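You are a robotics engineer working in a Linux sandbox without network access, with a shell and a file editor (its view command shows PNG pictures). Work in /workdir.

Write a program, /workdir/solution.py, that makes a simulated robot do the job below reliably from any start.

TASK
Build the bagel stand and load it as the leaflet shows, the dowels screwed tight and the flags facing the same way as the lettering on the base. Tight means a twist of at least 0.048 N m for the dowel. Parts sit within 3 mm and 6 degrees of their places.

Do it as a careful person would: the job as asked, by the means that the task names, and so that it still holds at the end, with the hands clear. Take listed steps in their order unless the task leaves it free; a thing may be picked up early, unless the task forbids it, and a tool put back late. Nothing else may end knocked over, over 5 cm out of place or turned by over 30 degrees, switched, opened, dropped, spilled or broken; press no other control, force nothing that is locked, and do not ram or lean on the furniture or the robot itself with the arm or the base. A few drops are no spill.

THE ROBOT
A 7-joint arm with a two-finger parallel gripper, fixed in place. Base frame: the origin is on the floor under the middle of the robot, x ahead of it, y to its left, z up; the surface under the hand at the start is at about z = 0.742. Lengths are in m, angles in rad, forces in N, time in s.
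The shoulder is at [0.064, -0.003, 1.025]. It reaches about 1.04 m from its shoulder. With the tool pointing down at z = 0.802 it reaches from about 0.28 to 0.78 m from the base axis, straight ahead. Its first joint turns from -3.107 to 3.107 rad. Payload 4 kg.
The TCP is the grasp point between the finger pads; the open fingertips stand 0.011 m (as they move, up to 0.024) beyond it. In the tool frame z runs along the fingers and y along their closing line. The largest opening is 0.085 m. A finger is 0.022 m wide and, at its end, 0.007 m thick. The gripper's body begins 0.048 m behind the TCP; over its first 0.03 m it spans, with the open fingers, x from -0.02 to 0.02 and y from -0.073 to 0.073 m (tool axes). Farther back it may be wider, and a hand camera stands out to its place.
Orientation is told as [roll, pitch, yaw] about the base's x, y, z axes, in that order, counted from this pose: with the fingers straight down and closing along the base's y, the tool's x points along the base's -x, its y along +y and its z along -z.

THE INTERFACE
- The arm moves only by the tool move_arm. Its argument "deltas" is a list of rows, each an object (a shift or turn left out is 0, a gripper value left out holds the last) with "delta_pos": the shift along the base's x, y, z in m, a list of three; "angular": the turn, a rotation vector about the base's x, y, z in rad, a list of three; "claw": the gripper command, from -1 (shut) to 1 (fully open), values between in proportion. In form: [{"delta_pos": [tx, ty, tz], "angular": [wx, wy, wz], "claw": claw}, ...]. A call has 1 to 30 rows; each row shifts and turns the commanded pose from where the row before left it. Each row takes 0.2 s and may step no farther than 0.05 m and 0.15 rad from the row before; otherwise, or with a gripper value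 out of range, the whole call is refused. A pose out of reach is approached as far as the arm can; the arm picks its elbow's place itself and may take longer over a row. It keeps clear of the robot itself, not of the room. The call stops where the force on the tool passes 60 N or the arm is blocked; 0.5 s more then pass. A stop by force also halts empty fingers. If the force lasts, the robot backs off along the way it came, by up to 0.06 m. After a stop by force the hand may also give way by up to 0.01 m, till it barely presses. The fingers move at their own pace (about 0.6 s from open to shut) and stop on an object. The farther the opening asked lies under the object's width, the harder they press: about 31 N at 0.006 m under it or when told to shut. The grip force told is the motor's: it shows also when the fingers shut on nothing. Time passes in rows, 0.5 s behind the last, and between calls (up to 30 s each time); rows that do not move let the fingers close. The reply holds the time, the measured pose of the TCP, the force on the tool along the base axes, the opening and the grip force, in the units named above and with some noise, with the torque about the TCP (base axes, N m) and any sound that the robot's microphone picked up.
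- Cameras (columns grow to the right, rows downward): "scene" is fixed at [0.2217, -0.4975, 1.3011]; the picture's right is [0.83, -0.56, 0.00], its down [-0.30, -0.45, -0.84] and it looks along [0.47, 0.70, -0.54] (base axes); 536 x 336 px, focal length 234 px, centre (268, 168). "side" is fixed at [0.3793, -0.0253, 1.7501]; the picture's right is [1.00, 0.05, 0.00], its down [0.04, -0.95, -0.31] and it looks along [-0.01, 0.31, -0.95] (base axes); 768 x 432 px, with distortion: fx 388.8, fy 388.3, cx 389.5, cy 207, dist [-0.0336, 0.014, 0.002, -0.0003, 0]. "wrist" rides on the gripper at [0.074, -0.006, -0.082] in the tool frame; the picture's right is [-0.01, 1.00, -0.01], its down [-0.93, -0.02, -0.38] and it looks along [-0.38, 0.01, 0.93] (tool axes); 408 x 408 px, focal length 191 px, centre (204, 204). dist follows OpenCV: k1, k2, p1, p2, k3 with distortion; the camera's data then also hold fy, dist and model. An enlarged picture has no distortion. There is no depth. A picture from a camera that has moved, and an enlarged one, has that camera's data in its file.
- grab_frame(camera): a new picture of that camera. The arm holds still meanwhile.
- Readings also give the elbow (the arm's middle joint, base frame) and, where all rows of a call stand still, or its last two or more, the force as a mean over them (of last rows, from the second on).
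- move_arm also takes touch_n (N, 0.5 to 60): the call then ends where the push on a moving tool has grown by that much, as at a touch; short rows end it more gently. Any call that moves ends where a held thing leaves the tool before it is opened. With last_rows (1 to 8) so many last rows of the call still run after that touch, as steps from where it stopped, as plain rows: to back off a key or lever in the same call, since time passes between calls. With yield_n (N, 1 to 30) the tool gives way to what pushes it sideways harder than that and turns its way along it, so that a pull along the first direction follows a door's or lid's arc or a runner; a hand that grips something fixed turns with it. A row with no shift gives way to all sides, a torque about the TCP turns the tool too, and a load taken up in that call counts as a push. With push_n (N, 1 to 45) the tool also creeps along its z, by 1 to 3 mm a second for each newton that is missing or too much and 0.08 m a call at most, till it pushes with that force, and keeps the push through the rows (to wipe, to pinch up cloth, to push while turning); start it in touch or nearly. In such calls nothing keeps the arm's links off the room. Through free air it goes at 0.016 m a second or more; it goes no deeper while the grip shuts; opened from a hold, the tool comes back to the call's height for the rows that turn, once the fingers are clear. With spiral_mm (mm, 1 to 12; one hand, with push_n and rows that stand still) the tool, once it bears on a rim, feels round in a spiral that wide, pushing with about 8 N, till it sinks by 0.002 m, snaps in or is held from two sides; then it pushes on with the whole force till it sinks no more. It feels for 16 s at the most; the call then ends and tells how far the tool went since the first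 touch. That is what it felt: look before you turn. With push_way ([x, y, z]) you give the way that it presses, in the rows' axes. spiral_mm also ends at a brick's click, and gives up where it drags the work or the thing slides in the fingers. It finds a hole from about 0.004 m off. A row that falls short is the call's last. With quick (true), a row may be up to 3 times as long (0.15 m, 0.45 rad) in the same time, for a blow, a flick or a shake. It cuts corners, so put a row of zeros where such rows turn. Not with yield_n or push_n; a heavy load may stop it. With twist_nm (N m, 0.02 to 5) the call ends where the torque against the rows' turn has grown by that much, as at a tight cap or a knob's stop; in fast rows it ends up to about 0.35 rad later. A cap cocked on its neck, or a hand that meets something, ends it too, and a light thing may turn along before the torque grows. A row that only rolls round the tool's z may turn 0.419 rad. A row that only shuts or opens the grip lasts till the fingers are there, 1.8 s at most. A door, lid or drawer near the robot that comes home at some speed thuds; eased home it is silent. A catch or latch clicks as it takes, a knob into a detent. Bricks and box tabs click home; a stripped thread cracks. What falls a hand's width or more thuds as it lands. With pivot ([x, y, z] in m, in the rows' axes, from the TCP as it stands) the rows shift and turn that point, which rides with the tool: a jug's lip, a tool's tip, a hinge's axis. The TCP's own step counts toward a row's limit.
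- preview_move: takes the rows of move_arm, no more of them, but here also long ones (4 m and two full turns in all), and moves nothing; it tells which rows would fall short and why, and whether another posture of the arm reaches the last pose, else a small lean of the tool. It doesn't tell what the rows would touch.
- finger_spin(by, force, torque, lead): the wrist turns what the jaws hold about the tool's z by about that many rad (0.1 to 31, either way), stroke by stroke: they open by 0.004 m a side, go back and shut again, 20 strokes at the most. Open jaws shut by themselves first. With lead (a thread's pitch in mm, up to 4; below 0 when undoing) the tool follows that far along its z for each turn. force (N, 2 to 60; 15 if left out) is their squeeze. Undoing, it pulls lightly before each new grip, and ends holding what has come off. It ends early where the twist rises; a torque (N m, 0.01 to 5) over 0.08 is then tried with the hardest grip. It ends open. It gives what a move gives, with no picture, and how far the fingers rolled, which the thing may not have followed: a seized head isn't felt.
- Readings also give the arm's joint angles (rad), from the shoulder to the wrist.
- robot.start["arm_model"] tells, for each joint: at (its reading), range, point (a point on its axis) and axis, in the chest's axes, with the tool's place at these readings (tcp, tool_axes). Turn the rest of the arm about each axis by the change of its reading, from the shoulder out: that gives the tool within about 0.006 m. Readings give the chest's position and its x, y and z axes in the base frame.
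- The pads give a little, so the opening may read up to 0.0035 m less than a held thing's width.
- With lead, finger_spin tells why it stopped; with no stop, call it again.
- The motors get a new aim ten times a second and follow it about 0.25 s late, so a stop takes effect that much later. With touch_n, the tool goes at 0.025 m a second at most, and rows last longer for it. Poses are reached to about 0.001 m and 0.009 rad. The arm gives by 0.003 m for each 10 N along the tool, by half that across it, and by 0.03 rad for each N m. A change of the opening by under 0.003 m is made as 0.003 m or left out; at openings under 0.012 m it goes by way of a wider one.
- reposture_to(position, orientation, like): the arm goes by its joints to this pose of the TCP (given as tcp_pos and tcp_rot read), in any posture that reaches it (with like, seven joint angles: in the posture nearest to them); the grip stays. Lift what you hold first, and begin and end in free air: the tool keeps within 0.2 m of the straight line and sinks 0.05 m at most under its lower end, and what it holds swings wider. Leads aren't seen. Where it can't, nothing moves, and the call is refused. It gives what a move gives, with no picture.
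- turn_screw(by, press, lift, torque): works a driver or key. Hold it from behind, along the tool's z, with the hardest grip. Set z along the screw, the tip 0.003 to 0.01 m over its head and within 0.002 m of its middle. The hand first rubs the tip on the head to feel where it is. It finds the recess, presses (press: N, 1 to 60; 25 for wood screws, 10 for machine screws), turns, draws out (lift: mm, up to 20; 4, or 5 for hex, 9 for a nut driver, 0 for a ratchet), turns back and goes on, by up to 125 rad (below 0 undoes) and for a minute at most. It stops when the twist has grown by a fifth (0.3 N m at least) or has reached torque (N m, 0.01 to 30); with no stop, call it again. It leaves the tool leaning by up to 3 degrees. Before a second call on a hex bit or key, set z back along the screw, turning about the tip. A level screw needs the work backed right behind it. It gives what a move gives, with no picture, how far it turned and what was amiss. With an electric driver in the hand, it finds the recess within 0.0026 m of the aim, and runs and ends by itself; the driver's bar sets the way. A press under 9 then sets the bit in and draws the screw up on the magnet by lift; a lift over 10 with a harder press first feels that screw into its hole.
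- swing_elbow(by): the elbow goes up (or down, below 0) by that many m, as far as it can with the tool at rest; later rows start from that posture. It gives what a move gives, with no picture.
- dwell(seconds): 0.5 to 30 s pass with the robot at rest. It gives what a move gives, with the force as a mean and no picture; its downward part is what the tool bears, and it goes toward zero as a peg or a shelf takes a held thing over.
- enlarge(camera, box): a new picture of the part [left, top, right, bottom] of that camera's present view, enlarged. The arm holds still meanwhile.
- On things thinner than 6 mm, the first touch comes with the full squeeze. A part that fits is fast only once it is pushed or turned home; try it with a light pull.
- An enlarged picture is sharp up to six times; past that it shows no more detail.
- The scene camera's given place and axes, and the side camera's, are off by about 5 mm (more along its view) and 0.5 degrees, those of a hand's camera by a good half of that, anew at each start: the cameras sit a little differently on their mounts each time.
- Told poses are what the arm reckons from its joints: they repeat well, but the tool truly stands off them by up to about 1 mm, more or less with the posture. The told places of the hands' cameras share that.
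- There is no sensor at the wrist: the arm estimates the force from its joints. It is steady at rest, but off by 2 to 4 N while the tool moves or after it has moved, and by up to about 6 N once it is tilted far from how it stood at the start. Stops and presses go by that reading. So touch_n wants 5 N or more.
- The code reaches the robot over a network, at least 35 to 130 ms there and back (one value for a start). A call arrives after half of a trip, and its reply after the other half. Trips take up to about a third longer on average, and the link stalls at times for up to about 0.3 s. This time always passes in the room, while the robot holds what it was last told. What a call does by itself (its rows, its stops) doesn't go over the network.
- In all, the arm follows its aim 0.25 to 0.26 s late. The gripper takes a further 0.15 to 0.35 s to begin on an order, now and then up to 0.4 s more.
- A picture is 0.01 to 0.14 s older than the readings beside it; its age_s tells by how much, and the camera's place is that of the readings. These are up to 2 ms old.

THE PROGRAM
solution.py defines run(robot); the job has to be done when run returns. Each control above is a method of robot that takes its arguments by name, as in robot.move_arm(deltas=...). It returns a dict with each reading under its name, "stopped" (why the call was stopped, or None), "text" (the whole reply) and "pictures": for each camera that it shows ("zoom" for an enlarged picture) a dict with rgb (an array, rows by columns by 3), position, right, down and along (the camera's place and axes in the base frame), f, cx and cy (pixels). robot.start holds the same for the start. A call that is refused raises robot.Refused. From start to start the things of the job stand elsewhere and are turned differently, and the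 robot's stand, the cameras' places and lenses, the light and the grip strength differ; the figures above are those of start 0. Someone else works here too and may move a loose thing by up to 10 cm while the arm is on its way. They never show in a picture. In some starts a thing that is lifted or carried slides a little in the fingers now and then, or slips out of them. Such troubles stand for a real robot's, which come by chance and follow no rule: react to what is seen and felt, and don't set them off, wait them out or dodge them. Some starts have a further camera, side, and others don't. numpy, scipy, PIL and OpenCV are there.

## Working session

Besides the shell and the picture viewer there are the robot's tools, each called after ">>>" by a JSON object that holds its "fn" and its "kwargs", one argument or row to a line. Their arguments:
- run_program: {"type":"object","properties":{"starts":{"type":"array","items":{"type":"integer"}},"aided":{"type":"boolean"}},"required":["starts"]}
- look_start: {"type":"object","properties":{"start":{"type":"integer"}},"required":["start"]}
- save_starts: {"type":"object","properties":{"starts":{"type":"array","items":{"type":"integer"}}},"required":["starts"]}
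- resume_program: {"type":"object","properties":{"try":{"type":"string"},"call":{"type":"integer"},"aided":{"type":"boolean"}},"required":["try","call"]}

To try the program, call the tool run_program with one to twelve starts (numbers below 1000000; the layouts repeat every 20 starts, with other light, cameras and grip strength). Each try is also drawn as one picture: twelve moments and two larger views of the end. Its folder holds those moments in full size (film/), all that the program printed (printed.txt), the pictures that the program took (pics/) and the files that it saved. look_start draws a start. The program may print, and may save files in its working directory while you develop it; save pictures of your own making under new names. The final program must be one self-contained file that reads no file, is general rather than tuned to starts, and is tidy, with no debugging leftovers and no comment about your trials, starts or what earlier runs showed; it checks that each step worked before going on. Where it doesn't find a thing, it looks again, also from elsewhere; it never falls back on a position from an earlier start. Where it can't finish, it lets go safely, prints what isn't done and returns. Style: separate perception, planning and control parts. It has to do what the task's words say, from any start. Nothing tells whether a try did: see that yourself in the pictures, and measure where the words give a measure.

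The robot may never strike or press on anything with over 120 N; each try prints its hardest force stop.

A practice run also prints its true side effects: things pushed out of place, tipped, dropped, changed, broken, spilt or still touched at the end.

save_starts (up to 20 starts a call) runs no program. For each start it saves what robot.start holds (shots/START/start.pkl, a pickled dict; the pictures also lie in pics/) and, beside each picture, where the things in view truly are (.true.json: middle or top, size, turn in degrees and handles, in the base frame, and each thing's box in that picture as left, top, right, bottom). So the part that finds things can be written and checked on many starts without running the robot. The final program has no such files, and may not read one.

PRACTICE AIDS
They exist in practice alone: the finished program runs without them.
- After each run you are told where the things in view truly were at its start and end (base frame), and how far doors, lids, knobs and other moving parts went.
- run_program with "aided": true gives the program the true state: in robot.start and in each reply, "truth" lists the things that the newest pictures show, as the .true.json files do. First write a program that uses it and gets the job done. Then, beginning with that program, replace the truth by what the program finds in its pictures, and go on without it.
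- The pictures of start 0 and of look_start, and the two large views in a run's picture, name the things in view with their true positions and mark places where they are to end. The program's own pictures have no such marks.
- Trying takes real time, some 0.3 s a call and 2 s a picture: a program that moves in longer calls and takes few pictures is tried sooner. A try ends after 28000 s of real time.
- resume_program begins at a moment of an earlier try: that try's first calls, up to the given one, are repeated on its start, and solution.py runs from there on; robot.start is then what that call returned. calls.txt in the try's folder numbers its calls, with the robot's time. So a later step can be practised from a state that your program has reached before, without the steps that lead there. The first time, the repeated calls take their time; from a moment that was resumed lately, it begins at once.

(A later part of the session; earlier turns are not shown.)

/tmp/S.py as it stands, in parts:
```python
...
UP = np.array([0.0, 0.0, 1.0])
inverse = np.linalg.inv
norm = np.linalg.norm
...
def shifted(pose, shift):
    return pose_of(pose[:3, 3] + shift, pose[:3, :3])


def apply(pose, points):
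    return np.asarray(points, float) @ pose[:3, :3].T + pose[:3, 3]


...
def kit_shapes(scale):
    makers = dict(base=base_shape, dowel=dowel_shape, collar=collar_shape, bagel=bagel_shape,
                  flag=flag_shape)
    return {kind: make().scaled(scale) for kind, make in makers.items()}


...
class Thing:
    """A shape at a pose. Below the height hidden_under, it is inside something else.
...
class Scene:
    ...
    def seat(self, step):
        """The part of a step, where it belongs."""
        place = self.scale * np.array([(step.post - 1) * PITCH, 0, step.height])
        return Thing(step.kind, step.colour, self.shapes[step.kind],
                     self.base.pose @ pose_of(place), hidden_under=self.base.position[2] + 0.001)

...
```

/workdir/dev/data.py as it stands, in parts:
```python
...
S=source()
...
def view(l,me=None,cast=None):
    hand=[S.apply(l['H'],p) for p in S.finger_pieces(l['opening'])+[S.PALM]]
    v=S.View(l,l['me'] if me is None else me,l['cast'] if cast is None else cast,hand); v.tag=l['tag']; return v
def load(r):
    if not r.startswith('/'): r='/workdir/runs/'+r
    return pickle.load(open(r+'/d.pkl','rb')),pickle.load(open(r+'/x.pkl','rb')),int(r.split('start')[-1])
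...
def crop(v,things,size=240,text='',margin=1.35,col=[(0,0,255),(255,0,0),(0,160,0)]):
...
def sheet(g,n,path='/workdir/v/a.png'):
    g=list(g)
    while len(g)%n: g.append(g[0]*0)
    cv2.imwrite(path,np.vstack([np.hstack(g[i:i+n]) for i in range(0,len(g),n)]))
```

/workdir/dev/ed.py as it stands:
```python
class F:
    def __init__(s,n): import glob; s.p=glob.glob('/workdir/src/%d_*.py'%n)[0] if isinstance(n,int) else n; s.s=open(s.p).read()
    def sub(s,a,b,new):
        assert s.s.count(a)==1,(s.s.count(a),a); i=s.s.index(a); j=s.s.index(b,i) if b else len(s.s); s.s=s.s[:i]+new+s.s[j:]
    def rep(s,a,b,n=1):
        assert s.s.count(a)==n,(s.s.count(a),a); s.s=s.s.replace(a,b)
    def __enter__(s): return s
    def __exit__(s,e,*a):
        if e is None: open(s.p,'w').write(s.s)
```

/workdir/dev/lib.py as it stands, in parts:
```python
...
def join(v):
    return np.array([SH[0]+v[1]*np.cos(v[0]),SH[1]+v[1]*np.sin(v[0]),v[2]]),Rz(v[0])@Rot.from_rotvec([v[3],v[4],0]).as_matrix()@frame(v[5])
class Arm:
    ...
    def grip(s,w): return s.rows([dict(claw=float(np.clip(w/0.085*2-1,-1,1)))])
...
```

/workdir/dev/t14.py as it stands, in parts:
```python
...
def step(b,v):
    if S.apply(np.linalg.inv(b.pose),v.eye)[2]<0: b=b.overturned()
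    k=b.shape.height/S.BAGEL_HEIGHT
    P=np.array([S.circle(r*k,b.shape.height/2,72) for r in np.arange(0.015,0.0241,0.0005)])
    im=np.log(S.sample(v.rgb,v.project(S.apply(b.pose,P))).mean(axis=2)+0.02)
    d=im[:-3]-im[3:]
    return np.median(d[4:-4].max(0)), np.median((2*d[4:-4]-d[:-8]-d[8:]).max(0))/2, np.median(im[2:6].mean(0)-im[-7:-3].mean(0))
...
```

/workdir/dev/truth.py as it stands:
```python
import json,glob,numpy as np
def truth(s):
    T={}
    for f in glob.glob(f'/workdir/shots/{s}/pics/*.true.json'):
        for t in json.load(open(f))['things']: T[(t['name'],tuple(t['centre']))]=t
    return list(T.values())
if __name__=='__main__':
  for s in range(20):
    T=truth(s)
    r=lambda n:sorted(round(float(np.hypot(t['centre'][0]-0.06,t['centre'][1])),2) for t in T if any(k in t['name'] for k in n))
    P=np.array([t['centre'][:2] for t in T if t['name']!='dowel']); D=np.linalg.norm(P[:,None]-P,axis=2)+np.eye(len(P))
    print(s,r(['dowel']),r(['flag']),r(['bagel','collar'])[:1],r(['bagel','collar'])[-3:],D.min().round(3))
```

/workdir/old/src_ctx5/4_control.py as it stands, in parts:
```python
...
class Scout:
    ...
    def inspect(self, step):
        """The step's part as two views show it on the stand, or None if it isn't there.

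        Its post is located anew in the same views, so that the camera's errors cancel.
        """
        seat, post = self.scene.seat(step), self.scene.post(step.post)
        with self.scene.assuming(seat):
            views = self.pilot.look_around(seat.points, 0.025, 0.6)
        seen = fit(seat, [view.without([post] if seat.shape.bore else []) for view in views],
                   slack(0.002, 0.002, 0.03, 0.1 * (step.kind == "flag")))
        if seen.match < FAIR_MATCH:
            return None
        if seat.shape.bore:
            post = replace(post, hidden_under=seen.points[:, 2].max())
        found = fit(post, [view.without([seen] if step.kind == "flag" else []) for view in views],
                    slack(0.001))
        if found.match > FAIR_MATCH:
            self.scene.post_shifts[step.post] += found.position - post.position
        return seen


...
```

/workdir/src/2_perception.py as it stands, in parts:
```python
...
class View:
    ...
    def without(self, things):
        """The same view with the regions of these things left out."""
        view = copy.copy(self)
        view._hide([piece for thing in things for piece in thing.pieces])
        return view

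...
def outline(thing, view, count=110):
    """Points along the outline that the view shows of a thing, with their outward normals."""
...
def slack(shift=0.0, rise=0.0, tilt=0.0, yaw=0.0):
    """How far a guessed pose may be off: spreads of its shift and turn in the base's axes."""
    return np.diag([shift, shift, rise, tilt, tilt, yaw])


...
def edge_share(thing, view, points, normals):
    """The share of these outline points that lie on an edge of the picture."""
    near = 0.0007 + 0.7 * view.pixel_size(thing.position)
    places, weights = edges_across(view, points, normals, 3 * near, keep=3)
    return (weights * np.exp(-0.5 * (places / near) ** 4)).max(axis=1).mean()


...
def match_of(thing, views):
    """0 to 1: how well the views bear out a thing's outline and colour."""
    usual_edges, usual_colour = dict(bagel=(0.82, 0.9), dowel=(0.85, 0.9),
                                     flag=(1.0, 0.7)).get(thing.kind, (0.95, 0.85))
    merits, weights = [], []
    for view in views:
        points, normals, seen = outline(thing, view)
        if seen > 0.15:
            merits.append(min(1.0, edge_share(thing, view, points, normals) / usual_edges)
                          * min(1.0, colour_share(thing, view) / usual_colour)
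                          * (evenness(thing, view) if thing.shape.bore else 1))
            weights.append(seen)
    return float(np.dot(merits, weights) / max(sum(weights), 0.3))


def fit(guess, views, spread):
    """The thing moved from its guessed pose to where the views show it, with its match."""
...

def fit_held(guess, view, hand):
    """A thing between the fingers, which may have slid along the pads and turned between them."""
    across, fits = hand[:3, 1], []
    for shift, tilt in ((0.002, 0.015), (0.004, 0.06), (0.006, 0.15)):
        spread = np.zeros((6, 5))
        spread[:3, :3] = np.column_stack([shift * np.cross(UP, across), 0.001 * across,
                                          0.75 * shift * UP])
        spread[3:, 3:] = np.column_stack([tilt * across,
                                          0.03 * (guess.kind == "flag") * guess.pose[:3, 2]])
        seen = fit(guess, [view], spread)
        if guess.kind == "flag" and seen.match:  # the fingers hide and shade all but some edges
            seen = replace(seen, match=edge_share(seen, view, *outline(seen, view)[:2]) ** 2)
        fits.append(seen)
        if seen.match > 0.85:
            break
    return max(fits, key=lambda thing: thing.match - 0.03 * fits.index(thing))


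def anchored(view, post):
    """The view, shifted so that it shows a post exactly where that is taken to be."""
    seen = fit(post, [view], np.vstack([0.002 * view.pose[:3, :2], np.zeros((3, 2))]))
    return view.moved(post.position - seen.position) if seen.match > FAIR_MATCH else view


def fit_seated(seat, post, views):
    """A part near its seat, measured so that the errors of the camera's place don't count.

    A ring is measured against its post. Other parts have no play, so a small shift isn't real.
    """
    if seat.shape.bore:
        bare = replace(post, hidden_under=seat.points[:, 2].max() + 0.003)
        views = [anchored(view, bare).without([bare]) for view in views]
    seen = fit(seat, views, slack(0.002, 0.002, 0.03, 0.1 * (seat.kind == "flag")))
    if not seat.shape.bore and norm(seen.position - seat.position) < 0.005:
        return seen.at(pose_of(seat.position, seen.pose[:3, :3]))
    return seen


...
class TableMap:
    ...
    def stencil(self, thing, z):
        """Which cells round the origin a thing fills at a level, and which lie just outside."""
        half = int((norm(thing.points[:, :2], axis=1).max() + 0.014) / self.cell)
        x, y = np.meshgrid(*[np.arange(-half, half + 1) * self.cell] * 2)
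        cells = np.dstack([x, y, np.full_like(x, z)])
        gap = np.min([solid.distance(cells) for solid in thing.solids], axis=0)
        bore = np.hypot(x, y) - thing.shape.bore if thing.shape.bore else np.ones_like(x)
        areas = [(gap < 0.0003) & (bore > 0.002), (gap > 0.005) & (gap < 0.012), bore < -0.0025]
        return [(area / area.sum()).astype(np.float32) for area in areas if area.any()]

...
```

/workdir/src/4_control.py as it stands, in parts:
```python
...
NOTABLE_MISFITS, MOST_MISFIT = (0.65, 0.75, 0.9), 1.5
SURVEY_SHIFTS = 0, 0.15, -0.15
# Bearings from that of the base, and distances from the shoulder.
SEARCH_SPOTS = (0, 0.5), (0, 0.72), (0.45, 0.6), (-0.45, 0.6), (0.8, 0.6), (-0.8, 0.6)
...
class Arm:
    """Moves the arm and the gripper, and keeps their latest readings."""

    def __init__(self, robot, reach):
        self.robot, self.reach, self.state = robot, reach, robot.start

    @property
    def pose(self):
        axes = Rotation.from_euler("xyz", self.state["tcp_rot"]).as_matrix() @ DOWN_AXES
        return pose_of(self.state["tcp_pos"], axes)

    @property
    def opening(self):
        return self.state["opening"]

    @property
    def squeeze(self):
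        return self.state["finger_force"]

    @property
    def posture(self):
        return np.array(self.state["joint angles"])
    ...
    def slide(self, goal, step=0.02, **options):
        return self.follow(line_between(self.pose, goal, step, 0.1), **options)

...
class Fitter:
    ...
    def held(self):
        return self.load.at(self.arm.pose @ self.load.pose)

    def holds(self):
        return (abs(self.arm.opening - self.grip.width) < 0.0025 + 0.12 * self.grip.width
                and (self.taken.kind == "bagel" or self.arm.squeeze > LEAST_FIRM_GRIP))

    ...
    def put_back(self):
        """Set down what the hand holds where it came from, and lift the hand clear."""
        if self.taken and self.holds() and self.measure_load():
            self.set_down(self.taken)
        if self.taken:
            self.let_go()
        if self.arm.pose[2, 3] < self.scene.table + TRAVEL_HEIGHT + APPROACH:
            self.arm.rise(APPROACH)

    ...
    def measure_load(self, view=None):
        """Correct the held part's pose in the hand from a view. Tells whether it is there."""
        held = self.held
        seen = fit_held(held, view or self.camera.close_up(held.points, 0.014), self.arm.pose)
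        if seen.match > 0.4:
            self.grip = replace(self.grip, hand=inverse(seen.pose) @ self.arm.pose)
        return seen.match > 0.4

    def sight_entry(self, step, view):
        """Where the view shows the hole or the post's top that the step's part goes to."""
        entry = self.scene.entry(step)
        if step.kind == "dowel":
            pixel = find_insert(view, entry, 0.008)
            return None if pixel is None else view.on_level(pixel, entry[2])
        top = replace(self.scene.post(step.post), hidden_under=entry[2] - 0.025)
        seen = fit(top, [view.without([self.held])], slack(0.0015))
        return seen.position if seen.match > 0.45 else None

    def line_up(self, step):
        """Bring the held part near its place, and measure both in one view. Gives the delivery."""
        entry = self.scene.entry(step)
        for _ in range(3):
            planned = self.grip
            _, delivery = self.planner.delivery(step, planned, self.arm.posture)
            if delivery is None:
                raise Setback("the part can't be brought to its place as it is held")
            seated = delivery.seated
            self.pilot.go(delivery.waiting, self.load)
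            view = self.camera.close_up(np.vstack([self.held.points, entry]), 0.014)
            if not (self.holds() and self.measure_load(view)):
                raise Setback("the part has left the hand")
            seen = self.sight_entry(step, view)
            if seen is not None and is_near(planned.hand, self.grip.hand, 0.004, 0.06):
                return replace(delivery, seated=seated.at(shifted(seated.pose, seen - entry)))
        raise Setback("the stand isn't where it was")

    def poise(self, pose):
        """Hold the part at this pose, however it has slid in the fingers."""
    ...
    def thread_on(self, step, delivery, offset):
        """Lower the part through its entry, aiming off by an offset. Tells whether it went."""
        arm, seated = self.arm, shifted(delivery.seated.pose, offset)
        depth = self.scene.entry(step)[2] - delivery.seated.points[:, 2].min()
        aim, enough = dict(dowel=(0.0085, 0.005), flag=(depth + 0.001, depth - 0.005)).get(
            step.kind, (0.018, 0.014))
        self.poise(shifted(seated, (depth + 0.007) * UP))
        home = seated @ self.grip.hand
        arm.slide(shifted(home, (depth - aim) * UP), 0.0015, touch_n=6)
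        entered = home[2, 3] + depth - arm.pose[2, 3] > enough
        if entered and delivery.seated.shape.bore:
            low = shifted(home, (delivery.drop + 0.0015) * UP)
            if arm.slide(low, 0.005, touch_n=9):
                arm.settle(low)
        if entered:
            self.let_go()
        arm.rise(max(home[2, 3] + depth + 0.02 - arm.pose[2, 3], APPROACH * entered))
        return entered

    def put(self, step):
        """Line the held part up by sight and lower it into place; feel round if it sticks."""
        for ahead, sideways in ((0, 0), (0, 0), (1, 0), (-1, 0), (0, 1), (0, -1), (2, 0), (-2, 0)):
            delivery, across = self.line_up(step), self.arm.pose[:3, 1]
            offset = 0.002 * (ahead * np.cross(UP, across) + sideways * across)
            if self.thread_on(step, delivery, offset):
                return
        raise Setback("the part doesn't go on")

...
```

View /workdir/v/a.png

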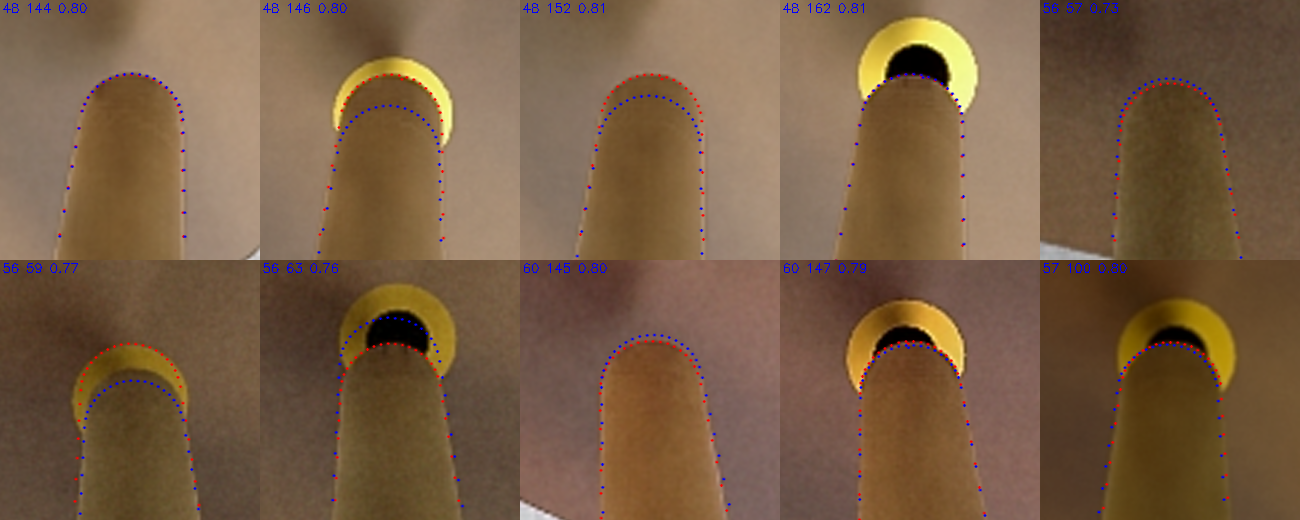

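```bash
cd /workdir && python3 - <<'EOF'
import sys; sys.path.insert(0,'dev')
from ed import F
with F(2) as f:
    f.rep('''        if guess.kind == "flag" and seen.match:  # the fingers hide and shade all but some edges''','''        if seen.match and not seen.shape.bore:  # the fingers hide and shade all but some edges''')
EOF
cat > dev/t31.py <<'EOF'
import sys; sys.path.insert(0,'/workdir/dev')
from data import *
g=[]
for r in sys.argv[1:]:
    L,x,s=load(r); sh=S.kit_shapes(x['scale']); done=set(); o=[]; rel=None
    for f in x['fits']:
        if f['tag']=='grasp': rel=None
        if f['tag']!='measure_load' or f['kind'] not in('dowel','flag') or f['call'] in done: continue
        done.add(f['call']); l=L[f['views'][0]]; v=view(l)
        if rel is None: rel=rel0=S.inverse(l['H'])@f['guess']; o.append('\n   %s %d l%.1f w%.0f:'%(f['colour'],f['call'],np.arcsin(l['H'][2,0]),l['opening']*1e3))
        t=S.Thing(f['kind'],f['colour'],sh[f['kind']],l['H']@rel); foot=t.shape.bottom*S.UP
        a=S.fit_held(t,v,l['H']); rel=S.inverse(l['H'])@a.pose
        d=(S.apply(a.pose,foot)-S.apply(l['H']@rel0,foot))*1e3; y=l['H'][:3,1]
        o.append('%.2f(%.1f,%.1f,%.1f)'%(a.match,d@np.cross(S.UP,y),d@y,d[2]))
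        if np.linalg.norm(d)>3 and len(g)<12 and f['call']<1030: g.append(crop(v,[a],300,'%d %d %.2f'%(s,f['call'],a.match),1.1))
    print(r,' '.join(o))
sheet(g,4)
EOF
timeout 500 python3 dev/t31.py 041_start46 041_start47 041_start48 041_start49 046_start54 046_start56 046_start57 046_start60
```

```text
041_start46 
   beech 63 l0.2 w12: 0.69(-0.2,0.5,0.1) 0.90(0.3,0.4,0.5) 
   beech 107 l0.2 w12: 0.82(-0.7,0.5,-0.7) 0.87(-0.6,-0.1,-1.3) 
   beech 149 l0.2 w12: 0.87(0.2,0.7,0.4) 0.93(0.8,0.2,0.7) 
   green 685 l0.0 w4: 0.96(-0.1,0.2,1.7) 0.94(1.1,0.4,3.8) 
   red 708 l0.3 w4: 0.98(0.2,0.3,-0.2) 0.93(0.3,0.2,-0.1) 
   yellow 730 l0.0 w4: 0.98(0.2,0.2,1.1) 0.97(-0.8,0.2,-0.6) 0.97(-0.5,0.3,-0.1)
041_start47 
   beech 55 l0.2 w11: 0.89(0.8,0.2,-0.3) 0.95(0.6,0.5,-0.3) 
   beech 99 l0.3 w11: 0.88(0.3,0.4,0.4) 0.91(0.3,0.5,0.3) 
   beech 136 l0.2 w11: 0.90(0.5,0.4,-0.5) 0.95(0.1,0.5,-0.6) 
   green 633 l-0.0 w4: 1.00(0.4,0.4,-2.3) 1.00(-0.1,0.3,-3.3) 1.00(-0.4,0.3,-3.9) 
   red 661 l0.0 w4: 0.92(0.4,0.1,-1.1) 0.99(0.5,0.3,-1.5) 
   yellow 684 l0.0 w4: 0.97(-0.2,0.6,-0.9) 0.96(-0.6,0.0,-2.3) 0.91(0.2,0.3,-1.0)
041_start48 
   beech 55 l0.2 w12: 0.89(2.0,-0.1,-0.7) 0.95(1.8,0.3,-1.2) 0.93(1.5,-0.2,-1.7) 
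   beech 102 l0.3 w12: 0.92(-0.0,0.4,-0.1) 0.93(0.3,0.1,0.2) 
   beech 144 l0.2 w12: 0.95(-0.7,-0.1,-2.3) 0.98(-0.3,-0.1,-3.5) 0.97(-0.7,-0.0,-5.1) 0.99(-1.2,-0.0,-5.8) 0.94(-0.6,0.1,-6.8) 0.96(-0.9,0.0,-7.6) 
   red 637 l0.0 w4: 1.00(-0.3,-0.1,-0.2) 1.00(-0.3,-0.0,0.4) 
   green 662 l0.0 w4: 0.97(-0.1,-0.4,1.2) 0.90(-0.3,-0.3,0.9) 
   yellow 685 l0.3 w4: 0.94(-0.3,-0.1,-0.0) 0.90(-0.2,0.0,-0.2)
041_start49 
   beech 58 l0.3 w11: 0.73(-0.2,0.1,0.2) 0.94(0.2,-0.0,-0.3) 
   beech 99 l0.2 w11: 0.83(1.2,-0.1,-0.4) 0.96(1.2,-0.3,-0.4) 
   beech 136 l0.3 w11: 0.85(0.6,-0.2,0.2) 0.89(0.7,-0.4,-0.0) 
   red 585 l0.0 w4: 0.99(0.9,-0.2,0.7) 0.88(0.4,0.0,1.0) 
   green 610 l0.3 w4: 0.84(0.2,-0.2,-0.1) 0.81(0.3,-0.0,-0.6) 
   yellow 636 l0.6 w46: 0.99(0.7,-0.5,-0.5) 0.95(0.9,-0.5,-0.3)
046_start54 
   beech 53 l0.4 w11: 0.65(0.3,0.1,0.3) 0.93(0.8,-0.5,0.3) 
   beech 94 l0.4 w11: 0.78(0.8,-0.2,0.3) 0.97(1.2,0.0,0.4) 
   beech 135 l0.4 w11: 0.73(-0.5,-0.0,0.4) 0.91(-1.0,-0.1,0.5) 
   red 612 l0.0 w4: 0.91(-0.3,-0.3,-0.8) 1.00(-0.3,-0.1,-0.7) 
   yellow 637 l-0.0 w4: 0.99(0.2,-0.2,-0.3) 0.93(-0.7,-0.1,-1.2) 
   green 663 l0.0 w4: 0.90(-0.7,-0.1,-0.6) 0.97(0.2,0.0,0.7)
046_start56 
   beech 57 l0.3 w11: 0.68(-0.7,0.2,-0.5) 0.89(-0.9,-0.1,-1.0) 0.95(-1.1,-0.2,-1.0) 
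   beech 102 l0.4 w11: 0.79(0.7,-0.3,0.5) 0.89(0.7,-0.2,0.1) 
   beech 144 l0.4 w11: 0.83(0.5,-0.2,0.1) 0.95(0.7,-0.1,-0.3) 
   green 1002 l0.3 w4: 0.88(-0.5,-0.2,0.3) 0.94(-0.2,-0.2,0.4) 
   yellow 1027 l0.3 w4: 0.83(2.4,-0.5,2.5) 0.84(2.3,-1.4,3.6) 0.95(1.7,-0.5,-1.2) 0.75(2.9,-0.8,4.8) 0.74(2.6,-0.5,4.8) 0.96(1.8,-0.6,-1.4) 0.81(0.6,-0.5,-6.2) 0.86(2.2,-0.6,-3.1) 0.91(1.2,-0.5,-11.6) 0.70(0.7,-0.5,-12.0) 0.81(0.9,-0.5,-12.0) 0.93(1.2,-0.7,-11.8) 0.87(0.8,-0.5,-11.7) 0.92(0.8,-0.7,-11.4) 0.75(1.2,-0.5,-11.9) 0.73(0.7,-0.6,-12.0) 
   red 1106 l0.3 w48: 0.99(0.5,-0.2,0.9) 0.92(0.6,-0.3,1.0)
046_start57 
   beech 55 l0.2 w12: 0.66(1.3,-0.2,0.4) 0.91(1.1,0.3,0.4) 
   beech 98 l0.2 w12: 0.68(1.7,-0.3,-0.3) 0.85(1.8,0.1,-1.0) 
   beech 140 l0.3 w12: 0.77(1.9,-0.2,0.5) 0.85(1.8,0.1,0.3) 
   green 636 l0.0 w4: 0.99(-0.1,0.0,-0.6) 0.97(0.4,0.1,-0.4) 
   red 660 l0.3 w48: 0.98(-0.4,0.2,1.2) 0.93(-0.4,-0.2,1.3) 
   yellow 687 l0.5 w47: 0.97(-0.5,0.4,-0.7) 0.86(-0.5,0.4,-0.3)
046_start60 
   beech 58 l0.3 w12: 0.90(0.7,-0.4,-0.1) 0.97(1.1,-0.3,-0.4) 
   beech 103 l0.3 w11: 0.91(0.9,-0.3,0.2) 0.92(1.0,-0.3,0.6) 
   beech 145 l0.3 w11: 0.92(-1.0,-0.2,-0.9) 0.92(-0.7,-0.3,-2.2) 0.92(-0.7,0.0,-2.8) 
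   red 664 l0.0 w4: 0.97(0.5,0.2,0.2) 0.93(0.4,0.2,0.1) 
   yellow 689 l0.3 w48: 0.99(0.3,-0.2,0.9) 0.98(0.4,-0.4,1.2) 
   green 714 l0.6 w48: 0.90(0.1,-0.1,-0.0) 0.95(0.1,-0.2,0.1)
```

View /workdir/v/a.png

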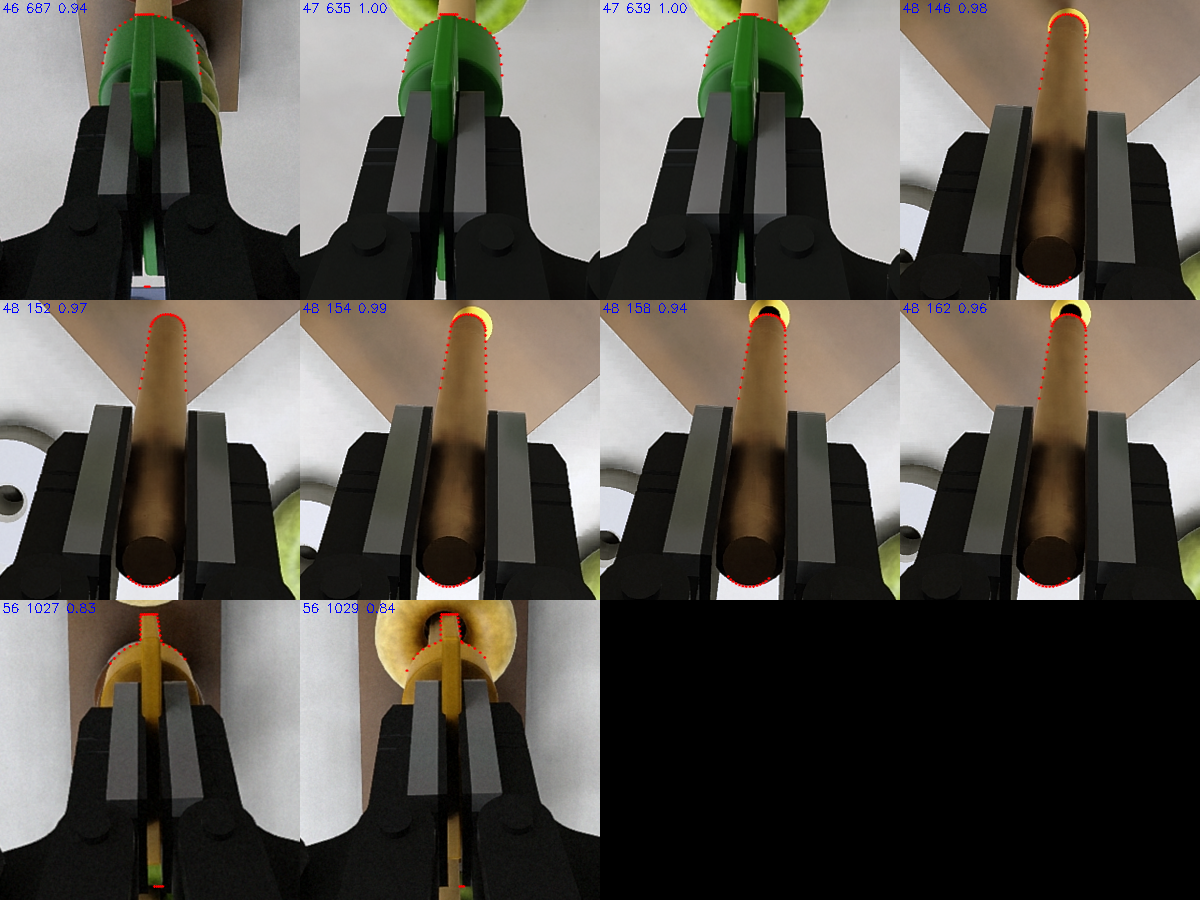

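```bash
cd /workdir && python3 - <<'EOF'
import sys; sys.path.insert(0,'dev')
from ed import F
with F(2) as f:
    f.sub('def fit_held(guess, view, hand):','''

def anchored(''','''def fit_held(guess, view, hand):
    """A thing between the fingers, which may have slid along the pads and turned between them.

    Of all but a ring, the fingers hide and shade too much to tell its height or its colour.
    """
    across, fits = hand[:3, 1], []
    for shift, tilt in ((0.002, 0.015), (0.004, 0.06), (0.006, 0.15)):
        spread = np.zeros((6, 5))
        spread[:3, :3] = np.column_stack([shift * np.cross(UP, across), 0.001 * across,
                                          0.75 * shift * guess.is_ring * UP])
        spread[3:, 3:] = np.column_stack([tilt * across,
                                          0.03 * (guess.kind == "flag") * guess.pose[:3, 2]])
        seen = fit(guess, [view], spread)
        if seen.match and not seen.is_ring:
            seen = replace(seen, match=edge_share(seen, view, *outline(seen, view)[:2]))
        fits.append(seen)
        if seen.match > 0.87:
            break
    return max(fits, key=lambda thing: thing.match - 0.03 * fits.index(thing))
''')
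    f.rep('if thing.shape.bore else 1))','if thing.is_ring else 1))')
    f.rep('thing.shape.bore if thing.shape.bore else','thing.shape.bore if thing.is_ring else')
    f.rep('    if seat.shape.bore:','    if seat.is_ring:')
    f.rep('if not seat.shape.bore and','if not seat.is_ring and')
with F(1) as f:
    f.rep('''    @property
    def position(self):
        return self.pose[:3, 3]
''','''    @property
    def is_ring(self):
        return self.shape.bore > 0

    @property
    def position(self):
        return self.pose[:3, 3]
''')
with F(3) as f:
    f.rep('if seat.shape.bore else','if seat.is_ring else')
with F(4) as f:
    f.rep('''SURVEY_SHIFTS = 0, 0.15, -0.15
''','''# How far a part is aimed off, ahead and sideways, at each try to get it into place.
FEELING_AIMS = 0.002 * np.array([(0, 0), (0, 0), (1, 0), (-1, 0), (0, 0), (0, 1), (0, -1), (0, 0),
                                 (2, 0), (-2, 0), (0, 0)])
# How far past its entry a part is lowered by feel, and how far it must get to count as entered.
ENTRY_DEPTHS = dict(dowel=(0.012, 0.005), collar=(0.018, 0.014), bagel=(0.018, 0.014),
                    flag=(0.022, 0.007))
SURVEY_SHIFTS = 0, 0.15, -0.15
''')
    f.rep('''        if self.taken and self.holds() and self.measure_load():''','''        if self.taken and self.measure_load():''')
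    f.rep('''            self.grip = replace(self.grip, hand=inverse(seen.pose) @ self.arm.pose)
        return seen.match > 0.4
''','''            self.grip = replace(self.grip, hand=inverse(seen.pose) @ self.arm.pose)
        return self.holds() and (seen.match > 0.4 or held.kind != "bagel")
''')
    f.rep('''            if not (self.holds() and self.measure_load(view)):''','''            if not self.measure_load(view):''')
    f.rep('''        seen = fit(top, [view.without([self.held])], slack(0.0015))''','''        seen = fit(top, [view.without([self.held])], slack(0.002))''')
    f.sub('''        aim, enough = dict(dowel=(0.0085''','''            low = shifted(home''','''        aim, enough = ENTRY_DEPTHS[step.kind]
        self.poise(shifted(seated, (depth + 0.013) * UP))
        home = seated @ self.grip.hand
        arm.slide(shifted(home, (depth - aim) * UP), 0.0015, touch_n=6)
        sunk = home[2, 3] + depth - arm.pose[2, 3]
        entered = sunk > enough
        if sunk < 0:  # it touched early, so it has slid down in the fingers
            self.grip = replace(self.grip, hand=shifted(self.grip.hand, -sunk * UP))
        if entered and delivery.seated.is_ring:
''')
    f.rep('''        for ahead, sideways in ((0, 0), (0, 0), (1, 0), (-1, 0), (0, 1), (0, -1), (2, 0), (-2, 0)):
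            delivery, across = self.line_up(step), self.arm.pose[:3, 1]
            offset = 0.002 * (ahead * np.cross(UP, across) + sideways * across)
            if self.thread_on(step, delivery, offset):
''','''        for ahead, sideways in FEELING_AIMS:
            delivery, across = self.line_up(step), self.arm.pose[:3, 1]
            if self.thread_on(step, delivery, ahead * np.cross(UP, across) + sideways * across):
''')
EOF
grep -n "def poise" -A48 src/4_control.py; timeout 500 python3 dev/t31.py 041_start46 041_start48 046_start56 046_start57
```

```text
535:    def poise(self, pose):
536-        """Hold the part at this pose, however it has slid in the fingers."""
537-        for _ in range(3):
538-            aimed = self.grip.hand
539-            if not (self.arm.slide(pose @ aimed) and self.measure_load()):
540-                raise Setback("the part has left the hand")
541-            self.arm.settle(pose @ self.grip.hand)
542-            if is_near(aimed, self.grip.hand, 0.0015, 0.02):
543-                return
544-
545-    def thread_on(self, step, delivery, offset):
546-        """Lower the part through its entry, aiming off by an offset. Tells whether it went."""
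547-        arm, seated = self.arm, shifted(delivery.seated.pose, offset)
548-        depth = self.scene.entry(step)[2] - delivery.seated.points[:, 2].min()
549-        aim, enough = ENTRY_DEPTHS[step.kind]
550-        self.poise(shifted(seated, (depth + 0.013) * UP))
551-        home = seated @ self.grip.hand
552-        arm.slide(shifted(home, (depth - aim) * UP), 0.0015, touch_n=6)
553-        sunk = home[2, 3] + depth - arm.pose[2, 3]
554-        entered = sunk > enough
555-        if sunk < 0:  # it touched early, so it has slid down in the fingers
556-            self.grip = replace(self.grip, hand=shifted(self.grip.hand, -sunk * UP))
557-        if entered and delivery.seated.is_ring:
558-            low = shifted(home, (delivery.drop + 0.0015) * UP)
559-            if arm.slide(low, 0.005, touch_n=9):
560-                arm.settle(low)
561-        if entered:
562-            self.let_go()
563-        arm.rise(max(home[2, 3] + depth + 0.02 - arm.pose[2, 3], APPROACH * entered))
564-        return entered
565-
566-    def put(self, step):
567-        """Line the held part up by sight and lower it into place; feel round if it sticks."""
568-        for ahead, sideways in FEELING_AIMS:
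569-            delivery, across = self.line_up(step), self.arm.pose[:3, 1]
570-            if self.thread_on(step, delivery, ahead * np.cross(UP, across) + sideways * across):
571-                return
572-        raise Setback("the part doesn't go on")
573-
574-    def tighten(self, step):
575-        """Grasp the dowel that stands in its hole from straight above, and screw it tight."""
576-        arm, post = self.arm, self.scene.post(step.post)
577-        loose = post.at(shifted(post.pose, THREAD_TRAVEL * UP))
578-        hand = pose_of(loose.position - 0.01 * UP, hand_axes(self.reach.azimuth(post.position)))
579-        arm.set_opening(0.036)
580-        with self.scene.assuming(loose):
581-            self.pilot.go(shifted(hand, APPROACH * UP))
582-        arm.settle(shifted(hand, APPROACH * UP))
583-        view = self.camera.close_up(loose.points, 0.015)
041_start46 
   beech 63 l0.2 w12: 0.83(-0.2,0.5,-0.0) 0.95(0.2,0.4,-0.0) 
   beech 107 l0.2 w12: 0.90(-0.6,0.5,0.0) 0.93(-0.4,-0.1,-0.0) 
   beech 149 l0.2 w12: 0.93(0.2,0.7,-0.0) 0.97(0.7,0.2,0.0) 
   green 685 l0.0 w4: 0.96(-0.9,0.1,0.0) 0.95(-0.7,0.3,0.0) 
   red 708 l0.3 w4: 0.99(0.2,0.3,0.0) 0.97(0.3,0.2,-0.0) 
   yellow 730 l0.0 w4: 0.99(-0.3,0.1,0.0) 0.99(-0.4,0.3,0.0) 0.98(-0.4,0.3,0.0)
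041_start48 
   beech 55 l0.2 w12: 0.94(2.1,-0.1,-0.0) 0.97(2.0,0.3,-0.0) 0.96(1.8,-0.2,-0.0) 
   beech 102 l0.3 w12: 0.96(0.0,0.4,-0.0) 0.96(0.3,0.1,-0.0) 
   beech 144 l0.2 w12: 0.97(-0.2,-0.1,0.0) 0.99(0.2,-0.0,0.0) 0.96(0.2,0.1,-0.0) 0.99(-0.2,0.0,-0.0) 0.96(0.7,0.2,-0.0) 0.97(0.5,0.1,-0.0) 
   red 637 l0.0 w4: 1.00(-0.2,-0.1,0.0) 0.99(-0.5,-0.0,0.0) 
   green 662 l0.0 w4: 0.96(-0.8,-0.4,0.0) 0.95(-0.9,-0.3,0.0) 
   yellow 685 l0.3 w4: 0.97(-0.3,-0.1,0.0) 0.95(-0.2,0.1,0.0)
046_start56 
   beech 57 l0.3 w11: 0.82(-0.6,0.2,-0.0) 0.95(-0.8,-0.1,-0.0) 0.98(-0.9,-0.2,0.0) 
   beech 102 l0.4 w11: 0.89(0.7,-0.3,0.0) 0.95(0.7,-0.2,0.0) 
   beech 144 l0.4 w11: 0.91(0.5,-0.2,0.0) 0.97(0.8,-0.1,0.0) 
   green 1002 l0.3 w4: 0.94(-0.6,-0.2,0.0) 0.97(-0.2,-0.2,0.0) 
   yellow 1027 l0.3 w4: 0.89(2.0,-0.5,0.0) 0.87(1.4,-1.5,-0.1) 0.96(1.9,-0.6,-0.1) 0.83(1.8,-0.8,-0.1) 0.84(1.5,-0.6,-0.1) 0.96(2.0,-0.7,-0.1) 0.85(2.0,-0.6,-0.1) 0.97(2.9,-0.7,-0.1) 0.80(3.7,-0.6,-0.1) 0.86(3.4,-0.6,-0.1) 0.80(3.5,-0.7,-0.1) 0.93(3.8,-0.7,-0.1) 0.83(3.5,-0.6,-0.1) 0.93(3.3,-0.8,-0.1) 0.78(3.8,-0.8,-0.1) 0.80(3.4,-0.7,-0.1) 
   red 1106 l0.3 w48: 1.00(0.3,-0.2,0.0) 0.95(0.5,-0.3,0.0)
046_start57 
   beech 55 l0.2 w12: 0.81(1.2,-0.2,-0.0) 0.95(1.1,0.3,0.0) 
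   beech 98 l0.2 w12: 0.82(1.7,-0.3,-0.0) 0.92(2.0,0.1,-0.0) 
   beech 140 l0.3 w12: 0.88(1.8,-0.2,0.0) 0.92(1.7,0.1,-0.0) 
   green 636 l0.0 w4: 0.99(0.2,0.0,0.0) 0.99(0.6,0.1,0.0) 
   red 660 l0.3 w48: 0.99(-0.6,0.2,0.0) 0.96(-0.6,-0.2,0.0) 
   yellow 687 l0.5 w47: 0.99(-0.4,0.4,-0.0) 0.93(-0.4,0.4,0.0)Traceback (most recent call last):
  File "/workdir/dev/t31.py", line 17, in <module>
    sheet(g,4)
    ~~~~~^^^^^
  File "/workdir/dev/data.py", line 32, in sheet
    cv2.imwrite(path,np.vstack([np.hstack(g[i:i+n]) for i in range(0,len(g),n)]))
                     ~~~~~~~~~^^^^^^^^^^^^^^^^^^^^^^^^^^^^^^^^^^^^^^^^^^^^^^^^^^
    return _nx.concatenate(arrs, 0, dtype=dtype, casting=casting)
           ~~~~~~~~~~~~~~~^^^^^^^^^^^^^^^^^^^^^^^^^^^^^^^^^^^^^^^
ValueError: need at least one array to concatenate
```

```bash
cd /workdir && ls src dev && wc -l src/* && cat dev/mk.sh && dev/mk.sh && wc -l solution.py
```

```text
dev:
c1.py
cal.py
col.py
data.py
drop1.py
drop2.py
e1.py
e2.py
e3.py
e4.py
e5.py
e6.py
e7.py
e8.py
e9.py
ed.py
fits.py
harness.py
lg.sh
lib.py
m.py
md.py
mk.sh
mont.py
only_dowels.py
only_flags.py
pics.py
res.py
seg.sh
t1.py
t10.py
t11.py
t12.py
t13.py
t14.py
t15.py
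t16.py
t17.py
t18.py
t19.py
t2.py
t20.py
t21.py
t22.py
t23.py
t24.py
t25.py
t26.py
t27.py
t28.py
t29.py
t3.py
t30.py
t31.py
t4.py
t5.py
t6.py
t7.py
t8.py
t9.py
tr.py
truth.py

src:
1_geometry.py
2_perception.py
3_planning.py
4_control.py
   331 src/1_geometry.py
   757 src/2_perception.py
   703 src/3_planning.py
   704 src/4_control.py
  2495 total
#!/bin/sh
cd /workdir; cat src/[1-4]_*.py dev/harness.py "$@" > solution.py; python3 -c "import ast;ast.parse(open('solution.py').read())"
2576 solution.py
```

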